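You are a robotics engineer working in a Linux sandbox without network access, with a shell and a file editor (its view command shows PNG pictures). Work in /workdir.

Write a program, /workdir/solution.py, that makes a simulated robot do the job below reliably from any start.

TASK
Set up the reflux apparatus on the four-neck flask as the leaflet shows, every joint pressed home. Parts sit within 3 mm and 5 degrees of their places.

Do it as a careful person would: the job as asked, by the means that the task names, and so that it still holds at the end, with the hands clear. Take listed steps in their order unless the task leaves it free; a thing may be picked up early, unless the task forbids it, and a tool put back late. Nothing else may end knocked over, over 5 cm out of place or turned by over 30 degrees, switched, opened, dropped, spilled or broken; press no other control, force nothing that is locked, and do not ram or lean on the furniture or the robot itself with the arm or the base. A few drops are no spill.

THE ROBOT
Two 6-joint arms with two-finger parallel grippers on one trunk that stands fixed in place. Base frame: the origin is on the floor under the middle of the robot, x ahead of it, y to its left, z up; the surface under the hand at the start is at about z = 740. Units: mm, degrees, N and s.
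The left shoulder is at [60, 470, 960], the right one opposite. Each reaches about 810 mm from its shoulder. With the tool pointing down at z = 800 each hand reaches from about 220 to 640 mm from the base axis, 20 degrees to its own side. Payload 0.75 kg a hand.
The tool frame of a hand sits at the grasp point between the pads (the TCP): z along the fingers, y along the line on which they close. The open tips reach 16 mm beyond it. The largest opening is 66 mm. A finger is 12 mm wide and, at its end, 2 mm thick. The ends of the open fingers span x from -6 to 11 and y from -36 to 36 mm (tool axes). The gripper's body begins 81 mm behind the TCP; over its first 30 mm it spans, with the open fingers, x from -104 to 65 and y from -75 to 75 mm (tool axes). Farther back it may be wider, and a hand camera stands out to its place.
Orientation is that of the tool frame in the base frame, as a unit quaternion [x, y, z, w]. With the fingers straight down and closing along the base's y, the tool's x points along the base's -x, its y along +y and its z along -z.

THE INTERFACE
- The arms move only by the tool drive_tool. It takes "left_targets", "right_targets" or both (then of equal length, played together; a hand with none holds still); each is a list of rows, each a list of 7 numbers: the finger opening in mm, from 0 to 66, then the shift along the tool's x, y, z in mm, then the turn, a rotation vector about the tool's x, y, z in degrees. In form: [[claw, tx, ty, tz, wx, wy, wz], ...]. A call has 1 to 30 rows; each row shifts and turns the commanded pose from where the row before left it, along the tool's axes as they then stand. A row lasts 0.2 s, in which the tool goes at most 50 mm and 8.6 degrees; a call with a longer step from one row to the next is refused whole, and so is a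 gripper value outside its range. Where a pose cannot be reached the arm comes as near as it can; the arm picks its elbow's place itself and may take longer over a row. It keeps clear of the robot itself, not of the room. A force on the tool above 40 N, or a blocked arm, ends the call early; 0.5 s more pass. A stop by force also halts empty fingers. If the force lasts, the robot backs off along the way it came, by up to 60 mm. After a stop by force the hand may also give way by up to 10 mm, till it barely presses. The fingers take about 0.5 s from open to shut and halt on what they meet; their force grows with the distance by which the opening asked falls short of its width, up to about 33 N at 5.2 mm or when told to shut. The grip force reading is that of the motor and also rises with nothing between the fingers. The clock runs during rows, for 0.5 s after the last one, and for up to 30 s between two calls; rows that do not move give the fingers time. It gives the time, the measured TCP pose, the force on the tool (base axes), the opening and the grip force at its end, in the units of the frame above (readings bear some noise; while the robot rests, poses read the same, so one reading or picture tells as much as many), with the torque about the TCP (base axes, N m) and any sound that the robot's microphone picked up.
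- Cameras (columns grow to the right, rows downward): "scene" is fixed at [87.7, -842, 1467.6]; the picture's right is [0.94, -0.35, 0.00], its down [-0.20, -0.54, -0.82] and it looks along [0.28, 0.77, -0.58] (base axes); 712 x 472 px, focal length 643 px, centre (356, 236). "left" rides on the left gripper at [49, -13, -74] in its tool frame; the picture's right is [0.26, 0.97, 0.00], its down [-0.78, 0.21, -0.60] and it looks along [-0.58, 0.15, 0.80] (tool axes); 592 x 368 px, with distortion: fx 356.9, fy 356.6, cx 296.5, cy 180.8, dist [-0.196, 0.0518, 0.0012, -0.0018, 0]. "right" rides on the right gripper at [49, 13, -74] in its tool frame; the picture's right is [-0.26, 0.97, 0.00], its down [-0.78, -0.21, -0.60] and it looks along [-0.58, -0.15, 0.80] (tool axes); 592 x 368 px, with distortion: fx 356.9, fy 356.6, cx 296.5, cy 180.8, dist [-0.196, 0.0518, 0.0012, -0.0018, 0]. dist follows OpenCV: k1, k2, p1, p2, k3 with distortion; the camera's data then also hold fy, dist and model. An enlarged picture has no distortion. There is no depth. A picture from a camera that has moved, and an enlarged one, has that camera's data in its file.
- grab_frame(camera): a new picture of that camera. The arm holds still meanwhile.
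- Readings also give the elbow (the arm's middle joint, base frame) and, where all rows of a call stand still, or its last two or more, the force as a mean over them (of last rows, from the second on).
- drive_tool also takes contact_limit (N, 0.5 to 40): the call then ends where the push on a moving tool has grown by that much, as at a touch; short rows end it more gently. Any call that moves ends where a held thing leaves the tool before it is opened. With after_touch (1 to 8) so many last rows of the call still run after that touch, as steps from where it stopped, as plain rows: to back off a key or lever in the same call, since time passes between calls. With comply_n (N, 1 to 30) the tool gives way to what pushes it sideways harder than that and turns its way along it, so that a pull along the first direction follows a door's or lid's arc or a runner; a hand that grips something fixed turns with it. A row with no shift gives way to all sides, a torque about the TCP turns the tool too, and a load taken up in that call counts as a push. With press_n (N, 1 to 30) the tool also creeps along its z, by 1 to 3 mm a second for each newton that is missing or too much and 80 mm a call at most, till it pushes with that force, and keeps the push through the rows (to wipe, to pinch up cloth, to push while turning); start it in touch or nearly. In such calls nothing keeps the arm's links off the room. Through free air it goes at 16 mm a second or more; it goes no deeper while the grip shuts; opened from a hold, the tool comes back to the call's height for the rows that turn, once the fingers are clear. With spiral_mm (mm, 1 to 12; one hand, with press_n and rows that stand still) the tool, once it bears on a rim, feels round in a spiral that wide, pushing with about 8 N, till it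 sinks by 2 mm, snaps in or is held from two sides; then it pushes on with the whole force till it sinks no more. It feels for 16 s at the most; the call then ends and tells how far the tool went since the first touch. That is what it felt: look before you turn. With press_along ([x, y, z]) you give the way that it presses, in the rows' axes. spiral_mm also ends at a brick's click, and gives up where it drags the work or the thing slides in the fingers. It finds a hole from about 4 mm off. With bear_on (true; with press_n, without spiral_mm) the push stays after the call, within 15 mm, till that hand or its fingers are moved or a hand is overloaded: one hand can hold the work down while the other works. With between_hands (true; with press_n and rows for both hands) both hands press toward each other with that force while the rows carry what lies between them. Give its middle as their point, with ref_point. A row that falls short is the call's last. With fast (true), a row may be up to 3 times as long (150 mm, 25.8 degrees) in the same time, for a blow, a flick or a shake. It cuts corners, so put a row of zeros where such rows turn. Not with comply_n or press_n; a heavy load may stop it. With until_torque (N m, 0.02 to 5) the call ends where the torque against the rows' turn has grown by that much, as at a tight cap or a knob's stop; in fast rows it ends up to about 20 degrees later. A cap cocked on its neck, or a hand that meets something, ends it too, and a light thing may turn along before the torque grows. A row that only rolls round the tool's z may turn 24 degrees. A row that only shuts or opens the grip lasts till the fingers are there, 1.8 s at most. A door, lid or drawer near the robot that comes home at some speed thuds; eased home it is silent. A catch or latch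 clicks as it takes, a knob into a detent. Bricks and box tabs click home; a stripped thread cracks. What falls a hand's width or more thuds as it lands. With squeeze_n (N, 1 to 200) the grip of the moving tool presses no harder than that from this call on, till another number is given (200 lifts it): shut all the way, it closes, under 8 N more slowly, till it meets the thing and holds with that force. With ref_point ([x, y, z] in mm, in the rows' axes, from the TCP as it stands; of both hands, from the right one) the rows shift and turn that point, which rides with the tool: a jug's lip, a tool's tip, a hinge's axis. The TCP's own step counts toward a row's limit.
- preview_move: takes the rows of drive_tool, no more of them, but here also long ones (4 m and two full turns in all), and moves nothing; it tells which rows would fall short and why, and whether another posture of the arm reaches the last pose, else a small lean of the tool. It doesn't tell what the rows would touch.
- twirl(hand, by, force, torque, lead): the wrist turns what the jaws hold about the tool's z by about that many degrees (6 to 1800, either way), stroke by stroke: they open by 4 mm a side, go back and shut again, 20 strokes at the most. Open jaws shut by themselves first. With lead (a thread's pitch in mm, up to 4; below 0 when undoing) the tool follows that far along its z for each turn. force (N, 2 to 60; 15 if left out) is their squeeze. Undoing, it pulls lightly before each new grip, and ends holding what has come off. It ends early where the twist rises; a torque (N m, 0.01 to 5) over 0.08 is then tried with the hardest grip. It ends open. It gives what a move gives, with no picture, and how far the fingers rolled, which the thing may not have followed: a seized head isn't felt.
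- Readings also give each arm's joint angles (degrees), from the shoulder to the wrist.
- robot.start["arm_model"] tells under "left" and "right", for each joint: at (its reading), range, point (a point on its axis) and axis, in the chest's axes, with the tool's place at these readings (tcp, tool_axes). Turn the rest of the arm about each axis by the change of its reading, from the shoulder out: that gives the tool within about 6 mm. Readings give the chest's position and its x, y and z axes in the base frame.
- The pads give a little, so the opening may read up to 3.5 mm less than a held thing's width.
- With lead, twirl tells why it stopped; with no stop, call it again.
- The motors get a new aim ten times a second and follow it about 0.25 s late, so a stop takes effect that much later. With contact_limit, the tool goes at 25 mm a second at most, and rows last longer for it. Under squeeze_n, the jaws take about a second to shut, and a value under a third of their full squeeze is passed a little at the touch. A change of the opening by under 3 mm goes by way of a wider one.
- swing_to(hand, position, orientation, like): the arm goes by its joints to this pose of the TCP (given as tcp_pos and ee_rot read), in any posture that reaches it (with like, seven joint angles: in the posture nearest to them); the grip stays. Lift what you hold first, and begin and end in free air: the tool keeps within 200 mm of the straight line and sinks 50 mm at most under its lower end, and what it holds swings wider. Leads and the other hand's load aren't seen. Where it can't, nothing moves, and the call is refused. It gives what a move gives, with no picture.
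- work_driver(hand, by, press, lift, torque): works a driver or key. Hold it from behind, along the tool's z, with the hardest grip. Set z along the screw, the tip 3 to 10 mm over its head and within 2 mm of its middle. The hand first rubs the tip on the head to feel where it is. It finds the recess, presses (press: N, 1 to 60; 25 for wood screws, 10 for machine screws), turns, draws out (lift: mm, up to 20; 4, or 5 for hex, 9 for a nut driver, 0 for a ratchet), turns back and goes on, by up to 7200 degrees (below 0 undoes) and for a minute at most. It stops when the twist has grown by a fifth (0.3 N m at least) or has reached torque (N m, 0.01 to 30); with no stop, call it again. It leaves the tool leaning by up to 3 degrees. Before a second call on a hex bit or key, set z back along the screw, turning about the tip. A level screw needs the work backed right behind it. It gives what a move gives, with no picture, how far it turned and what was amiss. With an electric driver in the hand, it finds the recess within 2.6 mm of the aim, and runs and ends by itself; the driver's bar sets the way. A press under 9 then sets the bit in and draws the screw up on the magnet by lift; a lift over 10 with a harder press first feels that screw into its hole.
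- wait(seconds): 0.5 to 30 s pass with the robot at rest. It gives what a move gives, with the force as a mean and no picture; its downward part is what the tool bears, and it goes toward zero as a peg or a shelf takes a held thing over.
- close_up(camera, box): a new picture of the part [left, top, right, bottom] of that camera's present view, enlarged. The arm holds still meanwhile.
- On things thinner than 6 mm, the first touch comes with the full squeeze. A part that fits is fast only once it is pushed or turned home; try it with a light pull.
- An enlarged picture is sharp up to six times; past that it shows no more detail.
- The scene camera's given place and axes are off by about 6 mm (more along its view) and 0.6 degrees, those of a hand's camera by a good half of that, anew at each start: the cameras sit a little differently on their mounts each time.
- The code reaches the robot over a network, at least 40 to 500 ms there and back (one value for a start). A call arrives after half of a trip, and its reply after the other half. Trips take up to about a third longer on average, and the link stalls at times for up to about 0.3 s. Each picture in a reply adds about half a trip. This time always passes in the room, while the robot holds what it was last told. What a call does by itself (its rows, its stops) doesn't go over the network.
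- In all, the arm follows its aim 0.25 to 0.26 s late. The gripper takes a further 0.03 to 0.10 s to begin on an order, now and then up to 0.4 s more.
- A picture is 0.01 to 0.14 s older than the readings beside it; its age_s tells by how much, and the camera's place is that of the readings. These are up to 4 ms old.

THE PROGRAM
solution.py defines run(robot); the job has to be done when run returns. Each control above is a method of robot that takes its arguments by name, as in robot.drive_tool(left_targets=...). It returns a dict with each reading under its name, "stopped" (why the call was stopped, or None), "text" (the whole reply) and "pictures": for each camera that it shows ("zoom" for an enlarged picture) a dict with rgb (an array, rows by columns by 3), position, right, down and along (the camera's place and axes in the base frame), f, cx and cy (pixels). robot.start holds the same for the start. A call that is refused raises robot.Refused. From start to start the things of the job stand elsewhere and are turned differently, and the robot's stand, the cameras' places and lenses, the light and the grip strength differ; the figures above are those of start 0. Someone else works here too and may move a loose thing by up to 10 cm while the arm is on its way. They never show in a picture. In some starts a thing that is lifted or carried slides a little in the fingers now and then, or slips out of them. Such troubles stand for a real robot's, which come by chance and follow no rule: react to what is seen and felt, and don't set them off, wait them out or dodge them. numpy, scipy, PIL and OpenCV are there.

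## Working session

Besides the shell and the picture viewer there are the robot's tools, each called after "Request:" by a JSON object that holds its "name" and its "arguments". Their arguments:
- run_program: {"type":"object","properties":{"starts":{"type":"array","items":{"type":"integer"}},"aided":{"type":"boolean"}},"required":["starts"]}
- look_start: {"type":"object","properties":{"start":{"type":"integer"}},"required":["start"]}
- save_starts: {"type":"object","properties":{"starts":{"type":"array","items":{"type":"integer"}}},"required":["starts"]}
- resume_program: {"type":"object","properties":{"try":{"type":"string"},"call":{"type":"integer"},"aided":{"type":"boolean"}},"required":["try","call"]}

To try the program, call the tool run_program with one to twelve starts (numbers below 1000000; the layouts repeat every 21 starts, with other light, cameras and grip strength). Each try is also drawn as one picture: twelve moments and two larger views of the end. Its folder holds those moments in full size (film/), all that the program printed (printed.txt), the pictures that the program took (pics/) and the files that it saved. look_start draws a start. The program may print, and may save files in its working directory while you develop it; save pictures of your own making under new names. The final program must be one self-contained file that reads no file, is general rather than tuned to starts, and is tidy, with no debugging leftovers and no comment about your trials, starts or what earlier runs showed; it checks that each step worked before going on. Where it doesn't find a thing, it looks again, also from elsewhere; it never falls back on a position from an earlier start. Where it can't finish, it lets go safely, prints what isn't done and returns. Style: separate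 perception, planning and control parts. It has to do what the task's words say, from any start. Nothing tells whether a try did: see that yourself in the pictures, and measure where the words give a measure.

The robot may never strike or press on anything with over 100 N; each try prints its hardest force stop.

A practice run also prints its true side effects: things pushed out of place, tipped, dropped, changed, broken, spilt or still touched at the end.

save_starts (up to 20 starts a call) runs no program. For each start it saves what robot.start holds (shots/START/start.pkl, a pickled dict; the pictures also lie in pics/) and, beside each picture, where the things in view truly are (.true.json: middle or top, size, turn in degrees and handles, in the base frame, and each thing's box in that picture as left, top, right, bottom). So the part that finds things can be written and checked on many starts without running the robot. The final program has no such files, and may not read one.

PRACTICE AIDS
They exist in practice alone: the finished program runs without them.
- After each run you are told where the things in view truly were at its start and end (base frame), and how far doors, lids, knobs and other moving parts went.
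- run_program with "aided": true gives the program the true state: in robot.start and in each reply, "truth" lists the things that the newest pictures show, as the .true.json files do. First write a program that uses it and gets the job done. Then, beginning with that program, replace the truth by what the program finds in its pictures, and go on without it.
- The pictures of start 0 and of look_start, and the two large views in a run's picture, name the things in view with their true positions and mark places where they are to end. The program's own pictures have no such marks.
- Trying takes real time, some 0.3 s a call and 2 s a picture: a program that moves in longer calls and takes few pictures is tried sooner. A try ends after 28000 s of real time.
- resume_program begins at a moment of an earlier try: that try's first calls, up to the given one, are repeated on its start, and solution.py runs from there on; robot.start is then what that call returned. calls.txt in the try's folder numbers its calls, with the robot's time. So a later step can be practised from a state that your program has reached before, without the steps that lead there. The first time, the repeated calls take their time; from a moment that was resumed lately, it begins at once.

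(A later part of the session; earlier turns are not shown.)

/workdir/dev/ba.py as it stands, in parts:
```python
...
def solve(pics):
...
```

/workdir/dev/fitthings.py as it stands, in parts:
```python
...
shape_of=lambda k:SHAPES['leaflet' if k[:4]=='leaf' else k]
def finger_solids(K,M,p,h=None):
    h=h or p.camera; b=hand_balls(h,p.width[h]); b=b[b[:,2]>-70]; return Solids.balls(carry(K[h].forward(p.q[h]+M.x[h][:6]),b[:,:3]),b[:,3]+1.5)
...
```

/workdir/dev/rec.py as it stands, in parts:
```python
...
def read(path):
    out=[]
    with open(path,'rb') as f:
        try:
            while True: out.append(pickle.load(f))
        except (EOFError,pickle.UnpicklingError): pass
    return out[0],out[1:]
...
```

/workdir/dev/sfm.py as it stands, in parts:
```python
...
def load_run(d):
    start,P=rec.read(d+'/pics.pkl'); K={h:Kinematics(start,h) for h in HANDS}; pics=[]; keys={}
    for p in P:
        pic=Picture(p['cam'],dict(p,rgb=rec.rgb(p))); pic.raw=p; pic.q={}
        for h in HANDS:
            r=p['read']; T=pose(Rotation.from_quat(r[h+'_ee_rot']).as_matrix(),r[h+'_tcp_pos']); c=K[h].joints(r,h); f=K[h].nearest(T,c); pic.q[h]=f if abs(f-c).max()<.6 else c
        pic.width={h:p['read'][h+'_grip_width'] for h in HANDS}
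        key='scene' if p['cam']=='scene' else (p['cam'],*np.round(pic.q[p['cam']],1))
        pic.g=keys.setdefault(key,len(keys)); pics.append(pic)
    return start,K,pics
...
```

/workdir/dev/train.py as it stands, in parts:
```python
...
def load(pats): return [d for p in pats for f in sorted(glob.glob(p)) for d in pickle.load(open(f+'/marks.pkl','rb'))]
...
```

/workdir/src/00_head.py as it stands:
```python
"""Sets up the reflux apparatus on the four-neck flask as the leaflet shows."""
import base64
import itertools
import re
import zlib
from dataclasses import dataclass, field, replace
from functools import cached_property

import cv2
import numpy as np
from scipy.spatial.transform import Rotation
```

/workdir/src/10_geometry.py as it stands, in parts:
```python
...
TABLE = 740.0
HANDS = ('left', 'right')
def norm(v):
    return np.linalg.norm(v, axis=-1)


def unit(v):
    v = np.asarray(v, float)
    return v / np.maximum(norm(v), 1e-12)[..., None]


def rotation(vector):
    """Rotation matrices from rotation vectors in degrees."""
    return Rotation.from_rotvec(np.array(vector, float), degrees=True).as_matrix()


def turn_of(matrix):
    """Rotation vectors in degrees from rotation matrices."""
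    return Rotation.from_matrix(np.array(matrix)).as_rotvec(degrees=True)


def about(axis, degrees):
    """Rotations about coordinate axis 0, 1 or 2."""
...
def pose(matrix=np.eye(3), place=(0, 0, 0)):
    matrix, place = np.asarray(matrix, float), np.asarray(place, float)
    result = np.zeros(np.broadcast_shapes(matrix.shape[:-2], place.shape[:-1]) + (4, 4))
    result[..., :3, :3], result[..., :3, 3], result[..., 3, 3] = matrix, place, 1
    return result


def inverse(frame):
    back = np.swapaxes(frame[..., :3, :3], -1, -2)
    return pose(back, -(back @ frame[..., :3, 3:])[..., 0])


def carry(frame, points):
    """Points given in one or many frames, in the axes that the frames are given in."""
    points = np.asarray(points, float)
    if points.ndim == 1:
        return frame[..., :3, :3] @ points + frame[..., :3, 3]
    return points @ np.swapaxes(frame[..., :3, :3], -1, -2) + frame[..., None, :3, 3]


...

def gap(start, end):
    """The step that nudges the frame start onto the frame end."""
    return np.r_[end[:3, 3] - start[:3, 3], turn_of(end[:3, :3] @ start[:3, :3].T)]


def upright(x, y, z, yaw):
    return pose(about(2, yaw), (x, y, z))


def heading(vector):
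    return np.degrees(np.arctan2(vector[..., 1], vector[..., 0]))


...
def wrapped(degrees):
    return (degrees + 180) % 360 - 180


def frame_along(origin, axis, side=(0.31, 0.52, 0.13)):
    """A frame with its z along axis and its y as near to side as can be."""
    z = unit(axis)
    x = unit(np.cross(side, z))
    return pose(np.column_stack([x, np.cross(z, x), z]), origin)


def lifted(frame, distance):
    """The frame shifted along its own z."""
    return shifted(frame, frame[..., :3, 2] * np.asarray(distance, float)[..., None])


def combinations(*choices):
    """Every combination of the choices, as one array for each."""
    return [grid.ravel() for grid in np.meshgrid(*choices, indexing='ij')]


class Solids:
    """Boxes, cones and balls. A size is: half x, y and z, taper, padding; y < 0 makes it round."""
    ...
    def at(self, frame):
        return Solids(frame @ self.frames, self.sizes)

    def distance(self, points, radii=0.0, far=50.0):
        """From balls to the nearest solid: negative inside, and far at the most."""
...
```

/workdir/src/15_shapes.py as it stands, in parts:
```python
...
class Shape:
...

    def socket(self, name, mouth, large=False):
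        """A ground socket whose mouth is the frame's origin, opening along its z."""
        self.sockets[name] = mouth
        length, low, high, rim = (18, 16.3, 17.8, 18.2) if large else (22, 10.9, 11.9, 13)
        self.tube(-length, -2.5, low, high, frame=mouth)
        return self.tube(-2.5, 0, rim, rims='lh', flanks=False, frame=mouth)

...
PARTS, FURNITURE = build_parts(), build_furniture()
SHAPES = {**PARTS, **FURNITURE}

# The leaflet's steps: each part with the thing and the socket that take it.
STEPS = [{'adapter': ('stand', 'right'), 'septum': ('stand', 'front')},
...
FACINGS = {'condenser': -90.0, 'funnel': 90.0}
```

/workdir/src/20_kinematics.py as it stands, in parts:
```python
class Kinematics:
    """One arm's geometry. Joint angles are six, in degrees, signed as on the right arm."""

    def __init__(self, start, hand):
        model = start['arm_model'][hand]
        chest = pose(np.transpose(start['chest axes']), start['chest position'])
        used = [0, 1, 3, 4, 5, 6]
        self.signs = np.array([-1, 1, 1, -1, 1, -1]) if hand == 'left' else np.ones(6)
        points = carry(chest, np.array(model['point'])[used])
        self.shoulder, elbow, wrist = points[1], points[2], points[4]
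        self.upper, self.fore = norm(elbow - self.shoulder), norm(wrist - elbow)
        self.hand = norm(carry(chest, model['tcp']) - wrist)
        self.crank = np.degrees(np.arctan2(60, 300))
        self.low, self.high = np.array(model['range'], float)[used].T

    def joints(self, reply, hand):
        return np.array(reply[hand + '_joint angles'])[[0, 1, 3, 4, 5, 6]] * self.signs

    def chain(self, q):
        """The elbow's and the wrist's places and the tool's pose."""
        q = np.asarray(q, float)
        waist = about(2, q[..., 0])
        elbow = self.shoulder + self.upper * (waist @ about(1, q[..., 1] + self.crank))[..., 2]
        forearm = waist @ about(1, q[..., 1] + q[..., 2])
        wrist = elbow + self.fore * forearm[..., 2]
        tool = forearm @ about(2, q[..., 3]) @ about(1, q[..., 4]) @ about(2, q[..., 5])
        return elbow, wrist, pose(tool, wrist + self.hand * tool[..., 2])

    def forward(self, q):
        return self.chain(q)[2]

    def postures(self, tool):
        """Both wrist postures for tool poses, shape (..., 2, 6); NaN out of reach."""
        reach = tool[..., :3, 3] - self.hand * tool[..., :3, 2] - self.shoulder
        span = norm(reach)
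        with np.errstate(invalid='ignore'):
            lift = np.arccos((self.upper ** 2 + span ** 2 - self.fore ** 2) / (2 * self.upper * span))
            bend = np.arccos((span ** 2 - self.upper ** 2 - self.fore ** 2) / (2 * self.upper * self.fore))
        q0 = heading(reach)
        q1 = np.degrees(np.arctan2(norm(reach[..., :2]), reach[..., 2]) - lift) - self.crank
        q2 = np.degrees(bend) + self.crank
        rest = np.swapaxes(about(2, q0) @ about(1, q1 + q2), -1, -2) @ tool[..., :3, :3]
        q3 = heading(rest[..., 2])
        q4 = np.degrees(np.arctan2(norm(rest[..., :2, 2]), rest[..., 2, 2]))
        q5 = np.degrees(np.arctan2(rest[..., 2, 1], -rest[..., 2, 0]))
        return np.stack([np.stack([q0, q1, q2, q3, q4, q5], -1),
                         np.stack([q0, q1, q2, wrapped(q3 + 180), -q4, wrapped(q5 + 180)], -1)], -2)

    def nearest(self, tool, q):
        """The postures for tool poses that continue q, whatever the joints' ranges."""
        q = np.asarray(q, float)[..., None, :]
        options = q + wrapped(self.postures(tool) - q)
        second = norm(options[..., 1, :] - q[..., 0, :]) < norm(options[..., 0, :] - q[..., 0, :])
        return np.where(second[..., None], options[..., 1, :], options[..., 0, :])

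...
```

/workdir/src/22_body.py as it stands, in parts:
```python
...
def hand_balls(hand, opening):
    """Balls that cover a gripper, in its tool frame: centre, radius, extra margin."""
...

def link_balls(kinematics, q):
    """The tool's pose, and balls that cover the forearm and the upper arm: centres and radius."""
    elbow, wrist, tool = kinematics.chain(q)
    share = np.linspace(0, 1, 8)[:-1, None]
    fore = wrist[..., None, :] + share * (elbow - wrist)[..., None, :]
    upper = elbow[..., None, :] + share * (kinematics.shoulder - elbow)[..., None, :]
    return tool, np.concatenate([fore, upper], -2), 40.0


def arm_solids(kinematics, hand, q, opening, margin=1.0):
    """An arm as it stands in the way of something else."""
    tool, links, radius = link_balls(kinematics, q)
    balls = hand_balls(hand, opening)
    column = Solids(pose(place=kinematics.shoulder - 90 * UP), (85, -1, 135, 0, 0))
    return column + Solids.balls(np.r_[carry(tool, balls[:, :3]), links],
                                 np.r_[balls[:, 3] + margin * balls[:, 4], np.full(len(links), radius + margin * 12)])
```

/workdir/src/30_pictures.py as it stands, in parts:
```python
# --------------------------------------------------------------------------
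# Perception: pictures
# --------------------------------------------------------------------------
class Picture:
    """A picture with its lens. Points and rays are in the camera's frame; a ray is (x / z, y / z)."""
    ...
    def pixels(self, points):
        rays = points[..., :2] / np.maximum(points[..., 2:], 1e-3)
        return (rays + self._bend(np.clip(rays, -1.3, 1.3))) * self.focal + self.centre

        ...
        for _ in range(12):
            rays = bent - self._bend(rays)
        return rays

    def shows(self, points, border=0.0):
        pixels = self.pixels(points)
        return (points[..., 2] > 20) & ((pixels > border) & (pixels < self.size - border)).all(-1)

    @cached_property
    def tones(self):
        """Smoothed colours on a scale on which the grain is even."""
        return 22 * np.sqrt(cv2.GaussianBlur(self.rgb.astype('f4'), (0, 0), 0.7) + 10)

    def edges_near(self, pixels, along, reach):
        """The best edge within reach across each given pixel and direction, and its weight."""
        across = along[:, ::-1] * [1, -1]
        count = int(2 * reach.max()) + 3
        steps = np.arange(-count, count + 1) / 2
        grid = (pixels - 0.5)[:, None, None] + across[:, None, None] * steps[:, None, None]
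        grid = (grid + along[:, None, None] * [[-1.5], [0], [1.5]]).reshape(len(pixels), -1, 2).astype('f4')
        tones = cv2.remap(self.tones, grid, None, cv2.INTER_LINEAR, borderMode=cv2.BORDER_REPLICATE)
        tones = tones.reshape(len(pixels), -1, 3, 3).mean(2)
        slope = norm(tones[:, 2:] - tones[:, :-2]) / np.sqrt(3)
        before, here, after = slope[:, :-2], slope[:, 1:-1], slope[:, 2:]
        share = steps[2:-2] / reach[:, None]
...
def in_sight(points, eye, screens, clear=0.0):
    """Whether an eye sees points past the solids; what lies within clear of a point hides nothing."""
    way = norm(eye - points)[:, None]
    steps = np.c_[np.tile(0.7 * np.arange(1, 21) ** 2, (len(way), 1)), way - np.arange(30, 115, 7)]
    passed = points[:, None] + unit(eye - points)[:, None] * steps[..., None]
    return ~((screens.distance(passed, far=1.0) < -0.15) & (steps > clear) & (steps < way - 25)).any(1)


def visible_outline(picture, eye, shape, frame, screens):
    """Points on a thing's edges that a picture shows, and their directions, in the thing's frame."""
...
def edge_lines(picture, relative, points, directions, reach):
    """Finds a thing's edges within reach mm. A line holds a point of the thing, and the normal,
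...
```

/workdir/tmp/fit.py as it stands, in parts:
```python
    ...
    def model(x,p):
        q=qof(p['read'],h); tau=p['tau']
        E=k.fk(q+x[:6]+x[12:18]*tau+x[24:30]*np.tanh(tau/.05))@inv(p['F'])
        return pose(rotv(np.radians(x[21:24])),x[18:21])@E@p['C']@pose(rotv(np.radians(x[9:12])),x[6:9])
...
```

```bash
cd /workdir && python3 - <<'E'
s=open('src/20_kinematics.py').read()
s=s.replace('''    """One arm's geometry. Joint angles are six, in degrees, signed as on the right arm."""
''','''    """One arm's geometry. A posture is six joint readings in degrees, signed as on the right arm."""
''')
s=s.replace('''        self.low, self.high = np.array(model['range'], float)[used].T
''','''        self.low, self.high = np.array(model['range'], float)[used].T
        self.base, self.offset = pose(place=self.shoulder), np.zeros(6)

    def corrected(self, base_error, offset):
        """The same arm with its base displaced and its joints' readings off by so much."""
        other = copy.copy(self)
        other.base, other.offset = displaced(self.base, base_error), offset
        return other
''')
a=s.index("        q = np.asarray(q, float)\n        waist"); b=s.index("    def forward")
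s=s[:a]+'''        q = q + self.offset
        waist = self.base[..., :3, :3] @ about(2, q[..., 0])
        elbow = self.base[..., :3, 3] + self.upper * (waist @ about(1, q[..., 1] + self.crank))[..., 2]
        forearm = waist @ about(1, q[..., 1] + q[..., 2])
        wrist = elbow + self.fore * forearm[..., 2]
        tool = forearm @ about(2, q[..., 3]) @ about(1, q[..., 4]) @ about(2, q[..., 5])
        return elbow, wrist, pose(tool, wrist + self.hand * tool[..., 2])

'''+s[b:]
s=s.replace("        reach = tool[..., :3, 3] - self.hand * tool[..., :3, 2] - self.shoulder\n","        tool = inverse(self.base) @ tool\n        reach = tool[..., :3, 3] - self.hand * tool[..., :3, 2]\n")
s=s.replace('''        return np.stack([np.stack([q0, q1, q2, q3, q4, q5], -1),
                         np.stack([q0, q1, q2, wrapped(q3 + 180), -q4, wrapped(q5 + 180)], -1)], -2)
''','''        both = [np.stack([q0, q1, q2, q3, q4, q5], -1), np.stack([q0, q1, q2, q3 + 180, -q4, q5 + 180], -1)]
        return wrapped(np.stack(both, -2) - self.offset)
''')
open('src/20_kinematics.py','w').write(s)
s=open('src/10_geometry.py').read()
s=s.replace('''def gap(start, end):''','''def displaced(frame, step):
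    """The frame shifted by step[:3] and turned by step[3:], in its own axes."""
    step = np.asarray(step, float)
    return frame @ pose(rotation(step[..., 3:]), step[..., :3])


def gap(start, end):''')
s=s.replace('''    return np.r_[end[:3, 3] - start[:3, 3], turn_of(end[:3, :3] @ start[:3, :3].T)]''','''    turn = end[..., :3, :3] @ np.swapaxes(start[..., :3, :3], -1, -2)
    return np.concatenate([end[..., :3, 3] - start[..., :3, 3], turn_of(turn)], -1)''')
s=s.replace('''    return Rotation.from_rotvec(np.array(vector, float), degrees=True).as_matrix()''','''    vector = np.array(vector, float)
    return Rotation.from_rotvec(vector.reshape(-1, 3), degrees=True).as_matrix().reshape(vector.shape + (3,))''')
s=s.replace('''    return Rotation.from_matrix(np.array(matrix)).as_rotvec(degrees=True)''','''    matrix = np.array(matrix)
    return Rotation.from_matrix(matrix.reshape(-1, 3, 3)).as_rotvec(degrees=True).reshape(matrix.shape[:-1])''')
s=s.replace('''    return pose(np.column_stack([x, np.cross(z, x), z]), origin)''','''    return pose(np.stack([x, np.cross(z, x), z], -1), origin)''')
s=s.replace('''    return pose(about(2, yaw), (x, y, z))''','''    return pose(about(2, yaw), np.stack(np.broadcast_arrays(x, y, z), -1))''')
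open('src/10_geometry.py','w').write(s)
s=open('src/00_head.py').read().replace("import base64\n","import base64\nimport copy\n"); open('src/00_head.py','w').write(s)
s=open('src/15_shapes.py').read()
s=s.replace("SHAPES = {**PARTS, **FURNITURE}\n","SHAPES = {**PARTS, **FURNITURE}\nLABELS = sorted({label for shape in SHAPES.values() for label, _ in shape.marks}) + ['clutter', 'tray']\n")
s=s.replace('''    def socket(self, name''','''    @cached_property
    def mark_points(self):
        return np.array([point for _, point in self.marks])

    @cached_property
    def mark_labels(self):
        return np.array([LABELS.index(label) for label, _ in self.marks])

    def socket(self, name''')
open('src/15_shapes.py','w').write(s)
E
cat > src/32_marks.py <<'E'
# --------------------------------------------------------------------------
# Perception: marks
# --------------------------------------------------------------------------
class MarkFinder:
    """A small convolutional network that gives each label's likelihood in each cell of 4 x 4 pixels."""

    LEVELS = (1.0, 0.5)     # reductions at which a picture is searched
    COARSEST = 0.5          # pixels for each mm, from which on a mark is found
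    FINEST = 2.4            # pixels for each mm, up to which a level serves

    def __init__(self):
        packed = np.load(io.BytesIO(lzma.decompress(base64.b85decode(''.join(NETWORK.split())))))
        arrays = [packed[name] for name in packed.files]
        self.layers = [(weights * scales.astype('f4'), bias.astype('f4'))
                       for weights, (scales, bias) in zip(arrays[::2], arrays[1::2])]

    def _likelihoods(self, rgb):
        layers = iter(self.layers)

        def convolve(x):
            weights, bias = next(layers)
            size = len(weights)
            padded = np.pad(x, [(size // 2, size // 2)] * 2 + [(0, 0)])
            return bias + sum(padded[i:i + x.shape[0], j:j + x.shape[1]] @ weights[i, j]
                              for i in range(size) for j in range(size))

        def layer(x):
            return convolve(np.maximum(x, 0))

        def fold(x, k):
            rows, columns = x.shape[0] // k, x.shape[1] // k
            return x.reshape(rows, k, columns, -1).swapaxes(1, 2).reshape(rows, columns, -1)

        def unfold(x):
            return x.reshape(*x.shape[:2], 2, -1).swapaxes(1, 2).reshape(2 * x.shape[0], 2 * x.shape[1], -1)

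        rgb = np.pad(rgb, [(0, -rgb.shape[0] % 32), (0, -rgb.shape[1] % 32), (0, 0)], constant_values=100)
        x = convolve(fold(0.35 * (np.sqrt(rgb.astype('f4')) - 10), 4))
        x, finer = x + layer(x), []
        for _ in range(3):
            finer.append(x)
            x = layer(fold(x, 2))
            x = x + layer(x)
            x = x + layer(x)
        while finer:
            x = finer.pop() + unfold(layer(x))
            x = x + layer(x)
        return 1 / (1 + np.exp(-np.clip(layer(layer(x)), -20, 20)))

    def find(self, picture):
        found, near = [], np.arange(-2, 3)
        for level in self.LEVELS:
            chance = self._likelihoods(cv2.resize(picture.rgb, None, fx=level, fy=level, interpolation=cv2.INTER_AREA))
            row, column, label = np.nonzero((chance > 0.2) & (chance == cv2.dilate(chance, np.ones((3, 3), 'u1'))))
            around = np.pad(chance, [(2, 2), (2, 2), (0, 0)])[
                row[:, None, None] + 2 + near[:, None], column[:, None, None] + 2 + near, label[:, None, None]] ** 2
            cells = np.c_[column, row] + np.c_[around.sum(1) @ near, around.sum(2) @ near] / around.sum((1, 2))[:, None]
            rays = picture.rays((cells + 0.5) * 4 / level)
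            found.append(np.c_[label, rays, chance[row, column, label], np.full(len(label), level)])
        found = np.concatenate(found)
        return Marks(found[:, 0].astype(int), found[:, 1:3], found[:, 3], found[:, 4], picture.focal[0])


@dataclass
class Marks:
    """The marks that were found in one picture."""
    labels: np.ndarray
    rays: np.ndarray
    scores: np.ndarray
    levels: np.ndarray
    focal: float

    def merits(self, shape, relative, slack):
        """How well each found mark fits each mark of a thing, whose place is slack mm in doubt."""
        seen = carry(relative, shape.mark_points)[..., None, :]
        scale = self.focal / np.maximum(seen[..., 2], 1e-3)
        serves = self.levels == np.where(scale > MarkFinder.FINEST, *MarkFinder.LEVELS[::-1])
        apart = norm(seen[..., :2] * (scale / self.focal)[..., None] - self.rays) * self.focal
        apart /= np.hypot(3 / self.levels, np.reshape(slack, (-1, 1)) * scale)
        fits = serves & (shape.mark_labels[:, None] == self.labels) & (apart < 3) & (seen[..., 2] > 30)
        merits = fits * self.scores / (1 + apart ** 2)
        return merits * (merits >= merits.max(-2, keepdims=True))

    def lines(self, shape, relative, slack):
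        """Two lines, as for edges, through each mark that fits the thing."""
        merits = self.merits(shape, relative, slack)
        mark, found = np.nonzero(merits > np.maximum(merits.max(1, keepdims=True, initial=0) - 1e-9, 0))
        weights = merits[mark, found] * (self.focal * self.levels[found] / 1.3) ** 2
        return np.concatenate([np.c_[shape.mark_points[mark], np.tile(normal, (len(mark), 1)),
                                     self.rays[found] @ normal, weights] for normal in np.eye(2)])

    def sights(self, label, eye):
        """Directions, in base axes, in which an eye found a label, and their scores."""
        chosen = self.labels == label
        return unit(np.c_[self.rays[chosen], np.ones(chosen.sum())] @ eye[:3, :3].T), self.scores[chosen]


@dataclass
class View:
    """A picture with its marks, and both arms' postures and openings when it was taken."""
    picture: Picture
    marks: Marks
    postures: dict
    openings: dict
E
sed -i 's/^import itertools/import io\nimport itertools\nimport lzma/; /^import zlib/d' src/00_head.py
cat > dev/pack.py <<'E'
"""nets/x.pkl -> src/95_network.py"""
import sys,pickle,io,lzma,base64,numpy as np
def pack(P,step):
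    order=['stem','enc00']+[n for l in(1,2,3) for n in(f'down{l}',f'enc{l}0',f'enc{l}1')]+[n for l in(2,1,0) for n in(f'up{l}',f'dec{l}')]+['hid','out']; A=[]
    for n in order:
        W=P[n]; k=3 if n[:3] in('ste','enc','dec') else 1; s=(np.sqrt((W*W).mean(0))*step*{'stem':.15,'out':.15,'hid':.2,'enc00':.4,'dec0':.4,'up0':.4,'down1':.4}.get(n,.7 if n[3]=='1' or n=='up1' else 1)).astype('f2')
        A+=[np.clip(np.round(W/s),-127,127).astype('i1').reshape(k,k,-1,W.shape[1]),np.array([s,P[n+'b']],'f2')]
    f=io.BytesIO(); np.savez(f,*A); t=base64.b85encode(lzma.compress(f.getvalue(),filters=[dict(id=lzma.FILTER_LZMA2,preset=9|lzma.PRESET_EXTREME,lc=0,lp=0,pb=0)])).decode()
    return t,{**P,**{n:(a*b[0].astype('f4')).reshape(P[n].shape) for n,a,b in zip(order,A[::2],A[1::2])}}
if __name__=='__main__':
    t,_=pack(pickle.load(open(sys.argv[1],'rb')),float(sys.argv[2])); print(len(t))
    open('/workdir/src/95_network.py','w').write('# '+'-'*74+"\n# The weights of MarkFinder's network, layer by layer\n# "+'-'*74+'\nNETWORK = """\n'+'\n'.join(t[i:i+120] for i in range(0,len(t),120))+'\n"""\n')
E
cat > src/35_world.py <<'E'
# --------------------------------------------------------------------------
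# Perception: where everything is
# --------------------------------------------------------------------------
class World:
    """One joint estimate, with its covariance, of the arms' errors, the cameras' places and the things' poses.

    Each has a slot of six numbers. Those of a thing displace its anchor, which is a frame in base
    axes, or in the tool's axes while a hand holds the thing.
    """

    ARM_SPREADS = {'base': (5, 2.5, 1.2, 0.3, 0.35, 0.1), 'joints': (1, 0.6, 0.6, 2.7, 2.2, 2.7),
                   'camera': (2.8, 2.8, 4, 0.3, 0.3, 0.3)}
    SCENE_SPREAD = (5, 5, 9, 0.5, 0.5, 0.5)
    SHAKE = (0.3, 0.3, 0.3, 0.06, 0.06, 0.06)       # of one picture's viewpoint
    MISFIT = (0.2, 0.2, 0.2, 0.2, 0.2, 0.3)         # of a shape's fit in one picture
    MARK_ROUNDS = (1.5, 0.8, 0.4, 0.2, 0.1, 0)      # shares of the doubt within which marks are paired
    EDGE_ROUNDS = (2.0, 1.6, 1.2, 1.0)              # mm within which edges are sought

    def __init__(self, start):
        self.nominal = {hand: Kinematics(start, hand) for hand in HANDS}
        keys = [*itertools.product(HANDS, self.ARM_SPREADS), 'scene', *SHAPES]
        self.slots = {key: np.arange(6 * i, 6 * i + 6) for i, key in enumerate(keys)}
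        self.mean, self.covariance = np.zeros(6 * len(keys)), np.eye(6 * len(keys))
        self.anchors, self.holders, self.clutter = {}, {}, Solids()
        self.cameras = {name: Picture(name, data).stated for name, data in start['pictures'].items()}
        self._reset('scene', self.SCENE_SPREAD)
        for hand in HANDS:
            self.cameras[hand] = inverse(stated_tool(start, hand)) @ self.cameras[hand]
            for kind, spread in self.ARM_SPREADS.items():
                self._reset((hand, kind), spread)

    def _reset(self, key, spread):
        slot = self.slots[key]
        self.mean[slot] = self.covariance[slot] = self.covariance[:, slot] = 0
        self.covariance[slot, slot] = np.square(spread)

    def put(self, name, anchor, spread, holder=None):
        """Starts a thing's estimate afresh; the spread is in mm and degrees along its own axes."""
        self.anchors[name], self.holders[name] = anchor, holder
        self._reset(name, spread)

    def loosen(self, name, spread, axes=np.eye(3)):
        """Allows for a move of a thing by the spread, along axes given in the thing's frame."""
        move = block_diag(axes, axes) * spread
        self.covariance[np.ix_(self.slots[name], self.slots[name])] += move @ move.T

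    def forget(self, name):
        self.anchors.pop(name, None)
        self.holders.pop(name, None)

    def _values(self, key, state):
        return (self.mean if state is None else state)[..., self.slots[key]]

    def kinematics(self, hand, state=None):
        return self.nominal[hand].corrected(self._values((hand, 'base'), state), self._values((hand, 'joints'), state))

    def mount(self, hand, state=None):
        return displaced(self.cameras[hand], self._values((hand, 'camera'), state))

    def eye(self, camera, postures, state=None):
        if camera == 'scene':
            return displaced(self.cameras[camera], self._values(camera, state))
        return self.kinematics(camera, state).forward(postures[camera]) @ self.mount(camera, state)

    def local(self, name, state=None):
        """A thing's frame in the axes of its anchor."""
        return displaced(self.anchors[name], self._values(name, state))

    def frame(self, name, postures=None, state=None):
        hand = self.holders[name]
        local = self.local(name, state)
        return self.kinematics(hand, state).forward(postures[hand]) @ local if hand else local

    def doubt(self, function):
        """The covariance of a function of the state."""
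        values = function(self.mean + 0.01 * np.eye(len(self.mean) + 1)[:, 1:])
        slopes = 100 * (values[1:] - values[0])
        return slopes.T @ self.covariance @ slopes

    def solids(self, postures, without=()):
        return sum((SHAPES[name].solids.at(self.frame(name, postures)) for name in self.anchors if name not in without),
                   self.clutter)

    def screens(self, camera, postures, openings, without=()):
        """Whatever can hide something from a camera."""
        solids = self.solids(postures, without)
        for hand in HANDS:
            if hand == camera:
                solids += finger_solids(hand, openings[hand]).at(self.kinematics(hand).forward(postures[hand]))
            else:
                solids += arm_solids(self.kinematics(hand), hand, postures[hand], openings[hand], margin=0)
        return solids

    def _sightings(self, views, state):
        """Each view with each thing, the thing's pose in the camera, and that pose's slopes by the state."""
        states = state + 0.01 * np.eye(len(state) + 1)[:, 1:]
        for i, view in enumerate(views):
            shake = states[:, len(self.mean) + 6 * i:][:, :6]
            eyes = displaced(self.eye(view.picture.camera, view.postures, states), shake)
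            for name in self.anchors:
                if view.picture.shows(carry(inverse(eyes[0]) @ self.frame(name, view.postures, state),
                                            SHAPES[name].mark_points), -40).any():
                    relative = inverse(eyes) @ self.frame(name, view.postures, states)
                    step = 100 * (inverse(relative[0]) @ relative[1:] - np.eye(4))
                    slopes = np.c_[step[:, :3, 3], np.degrees(step[:, [2, 0, 1], [1, 2, 0]])].T
                    yield (i, name), eyes[0], relative[0], slopes

    def _pull(self, lines, relative):
        """The normal equations by which lines displace a thing, weakened by the misfit."""
        seen, normals = carry(relative, lines[:, :3]), lines[:, 3:5]
        offsets = (normals * seen[:, :2]).sum(1) / seen[:, 2]
        push = np.c_[normals, -offsets] / seen[:, 2:] @ relative[:3, :3]
        slopes = np.c_[push, np.radians(np.cross(lines[:, :3], push))]
        weighted = slopes.T * lines[:, 6]
        normal = weighted @ slopes
        weaken = np.linalg.inv(np.eye(6) + normal * np.square(self.MISFIT))
        return weaken @ normal, weaken @ weighted @ (lines[:, 5] - offsets)

    @staticmethod
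    def _mark_doubts(shape, covariance):
        """By how many mm a thing's marks may lie off, for a covariance of its pose."""
        levers = np.radians(np.cross(np.eye(3), shape.mark_points[:, None]))
        slopes = np.concatenate([np.broadcast_to(np.eye(3), levers.shape), levers], 1)
        return np.sqrt(np.einsum('nik,ij,njk->n', slopes, covariance, slopes))

    def absorb(self, views, edges=True):
        """Corrects the estimate by the marks, and then by the edges, that these views show."""
        prior = np.r_[self.mean, np.zeros(6 * len(views))]
        covariance = block_diag(self.covariance, np.diag(np.tile(np.square(self.SHAKE), len(views))))
        information, state, doubts, outlines = np.linalg.inv(covariance), prior, {}, {}
        for share, reach in [(share, 0) for share in self.MARK_ROUNDS] + [(0, r) for r in self.EDGE_ROUNDS * edges]:
            normal, pull = information.copy(), information @ (prior - state)
            for key, eye, relative, slopes in self._sightings(views, state):
                view, shape = views[key[0]], SHAPES[key[1]]
                if key not in doubts:
                    doubts[key] = self._mark_doubts(shape, slopes @ covariance @ slopes.T)
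                lines = view.marks.lines(shape, relative, share * doubts[key])
                if reach and len(lines) >= 4:
                    if key not in outlines:
                        screens = self.screens(view.picture.camera, view.postures, view.openings)
                        outlines[key] = visible_outline(view.picture, eye, shape, eye @ relative, screens)
                    if len(outlines[key][0]):
                        lines = np.r_[lines, edge_lines(view.picture, relative, *outlines[key], reach)]
                weight, force = self._pull(lines, relative)
                normal += slopes.T @ (weight + weight.T) / 2 @ slopes
                pull += slopes.T @ force
            state = state + np.linalg.solve(normal, pull)
            self.mean = state[:len(self.mean)].copy()
        covariance = np.linalg.inv(normal)[:len(self.mean), :len(self.mean)]
        self.covariance = (covariance + covariance.T) / 2

    def evidence(self, name, view):
        """How many of a thing's marks a view should show, how many it does, and how many lie elsewhere."""
        shape, camera = SHAPES[name], view.picture.camera
        eye, frame = self.eye(camera, view.postures), self.frame(name, view.postures)
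        seen = carry(inverse(eye) @ frame, shape.mark_points)
        due = view.picture.shows(seen, 6) & (view.marks.focal > MarkFinder.COARSEST * seen[:, 2])
        screens = self.screens(camera, view.postures, view.openings, without=[name])
        due &= in_sight(carry(frame, shape.mark_points), eye[:3, 3], screens, clear=3)
        shown = view.marks.merits(shape, inverse(eye) @ frame, 1.0).max(1, initial=0) > 0.2
        strong = np.isin(shape.mark_labels, view.marks.labels[view.marks.scores > 0.6])
        return (due | shown).sum(), shown.sum(), (strong & ~shown).sum()
E
cat > src/37_search.py <<'E'
class Search:
    """Finds things anew from the marks in some views."""

    def __init__(self, world, views):
        self.world, self.views = world, views
        self.eyes = [world.eye(view.picture.camera, view.postures) for view in views]

    def _sights(self, label):
        """The eyes, directions and scores of all sights of a label."""
        rows = [np.zeros((0, 7))]
        for view, eye in zip(self.views, self.eyes):
            directions, scores = view.marks.sights(label, eye)
            rows.append(np.c_[np.tile(eye[:3, 3], (len(scores), 1)), directions, scores])
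        rows = np.concatenate(rows)
        rows = rows[np.argsort(-rows[:, 6])[:60]]
        return rows[:, :3], rows[:, 3:6], rows[:, 6]

    @staticmethod
    def _distinct(points, scores, apart, most):
        kept = []
        for i in np.argsort(-scores):
            x, y, z = points[i]
            if 150 < x < 800 and abs(y) < 900 and TABLE - 25 < z < 1400 and len(kept) < most:
                kept += [i] * all(norm(points[i] - points[j]) > apart for j in kept)
        return points[kept]

    def at_height(self, label, height, most=8):
        """Where sights of a label come down to a height."""
        eyes, directions, scores = self._sights(label)
        ways = (height - eyes[:, 2]) / np.minimum(directions[:, 2], -1e-3)
        return self._distinct(eyes + ways[:, None] * directions, scores * (ways > 0), 6, most)

    def crossings(self, label, slack, apart=6, most=5):
        """Where sights of a label from different eyes meet."""
        eyes, directions, scores = self._sights(label)
        a, b = np.triu_indices(len(eyes), 1)
        normals, between = np.cross(directions[a], directions[b]), eyes[b] - eyes[a]
        sines = np.maximum(norm(normals), 1e-6)
        ways = (np.cross(between, directions[b]) * normals).sum(1) / sines ** 2
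        misses = (between * normals).sum(1) / sines
        points = eyes[a] + ways[:, None] * directions[a] + unit(normals) * misses[:, None] / 2
        good = (sines > 0.12) & (ways > 50) & (np.abs(misses) < 2 * slack + 2)
        points = points[good]
        passes = norm(np.cross(points[:, None] - eyes, directions)) / (slack + 1)
        return self._distinct(points, (scores / (1 + passes ** 2)).sum(1) + sines[good], apart, most)

    def _standing_frames(self, shape):
        places = [self.at_height(label, TABLE + point[2]) for label, point in zip(shape.mark_labels, shape.mark_points)]
        for (here, a), (there, b) in itertools.combinations(zip(places, shape.mark_points), 2):
            length = norm((b - a)[:2])
            for first, second in itertools.product(here, there):
                if length > 45 and abs(norm((second - first)[:2]) - length) < 6 + 0.1 * length:
                    turn = about(2, heading(second - first) - heading(b - a))
                    yield pose(turn, (first + second - turn @ (a + b)) / 2)

    def _free_frames(self, shape, slack):
        central = [(self.crossings(label, slack), point[2]) for label, point in
                   zip(shape.mark_labels, shape.mark_points) if not point[:2].any()]
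        rolls = np.arange(0, 360, 15) if shape.name in FACINGS else [0]
        for (here, a), (there, b) in itertools.combinations(central, 2):
            for first, second in itertools.product(here, there):
                if abs(norm(second - first) - abs(b - a)) < 3 + 2 * slack:
                    frame = frame_along((first + second) / 2, (second - first) * np.sign(b - a))
                    yield from lifted(frame, -(a + b) / 2) @ pose(about(2, rolls))

    def locate(self, name, slack):
        """The frame that fits a thing's marks best, or None."""
        shape = SHAPES[name]
        frames = np.reshape([*(self._free_frames(shape, slack) if name in PARTS else self._standing_frames(shape))],
                            (-1, 4, 4))
        if name == 'leaflet':
            frames = frames[(np.abs(frames[:, 1, 3] - self.world.frame('stand')[1, 3]) < 200) & (frames[:, 0, 0] > 0.9)]
        if not len(frames):
            return None
        support = np.array([np.concatenate([view.marks.merits(shape, inverse(eye) @ some, slack).max(2, initial=0).sum(1)
                                            for some in np.array_split(frames, len(frames) // 100 + 1)])
                            for view, eye in zip(self.views, self.eyes)])
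        best = support.sum(0).argmax()
        return frames[best] if support[:, best].sum() > (2.2 if name in PARTS else 1.5) else None

    def hints(self, name):
        """Places at which single sights suggest a thing."""
        places = [self.at_height(label, TABLE + 0.7 * point[2] + 5, 2)
                  for label, point in zip(SHAPES[name].mark_labels, SHAPES[name].mark_points)]
        places = np.concatenate(places)
        return self._distinct(places, (norm(places[:, None] - places) < 80).sum(1), 100, 3)

    def clutter(self, postures):
        """Solids for the things nearby that are not of the job."""
        known, solids = self.world.solids(postures), Solids()
        tray = [(place, 88, 15) for place in self.at_height(LABELS.index('tray'), TABLE + 14)]
        others = [(place, 42, max(place[2] - TABLE, 15)) for place in self.crossings(LABELS.index('clutter'), 5, 25, 14)]
        for place, radius, height in tray + others:
            if height < 100 and known.distance(place, far=80) > 55:
                solids += Solids(upright(*place[:2], TABLE + height, 0), (radius, -1, height, 0, 0))
        return solids
E
sed -i 's/^from scipy.spatial/from scipy.linalg import block_diag\nfrom scipy.spatial/' src/00_head.py
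python3 - <<'E'
s=open('/workdir/src/20_kinematics.py').read()
s='''def stated_tool(reply, hand):
    return pose(Rotation.from_quat(reply[hand + '_ee_rot']).as_matrix(), reply[hand + '_tcp_pos'])


'''+s
a=s.index("    def joints("); b=s.index("    def chain")
s=s[:a]+'''    def read(self, reply, hand):
        """The posture in a reply, made finer by the tool's pose."""
        coarse = np.array(reply[hand + '_joint angles'])[[0, 1, 3, 4, 5, 6]] * self.signs
        fine = self.nearest(stated_tool(reply, hand), coarse)
        return fine if np.abs(fine - coarse).max() < 0.6 else coarse

'''+s[b:]
open('/workdir/src/20_kinematics.py','w').write(s)
s=open('/workdir/src/22_body.py').read()
s=s.replace('''def link_balls''','''def finger_solids(hand, opening):
    """The fingers as they hide things from their own camera."""
    balls = hand_balls(hand, opening)
    balls = balls[balls[:, 2] > -70]
    return Solids.balls(balls[:, :3], balls[:, 3] + 1.5)


def link_balls''')
open('/workdir/src/22_body.py','w').write(s)
s=open('/workdir/dev/sfm.py').read()
s=s.replace("r=p['read']; T=pose(Rotation.from_quat(r[h+'_ee_rot']).as_matrix(),r[h+'_tcp_pos']); c=K[h].joints(r,h); f=K[h].nearest(T,c); pic.q[h]=f if abs(f-c).max()<.6 else c","pic.q[h]=K[h].read(p['read'],h)")
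open('/workdir/dev/sfm.py','w').write(s)
s=open('/workdir/dev/fitthings.py').read().replace("def finger_solids(K","def own_fingers(K").replace("finger_solids(K,M","own_fingers(K,M"); open('/workdir/dev/fitthings.py','w').write(s)
E
cat tmp/a.log
```

```text
bash: line 117: setsid: command not found
```

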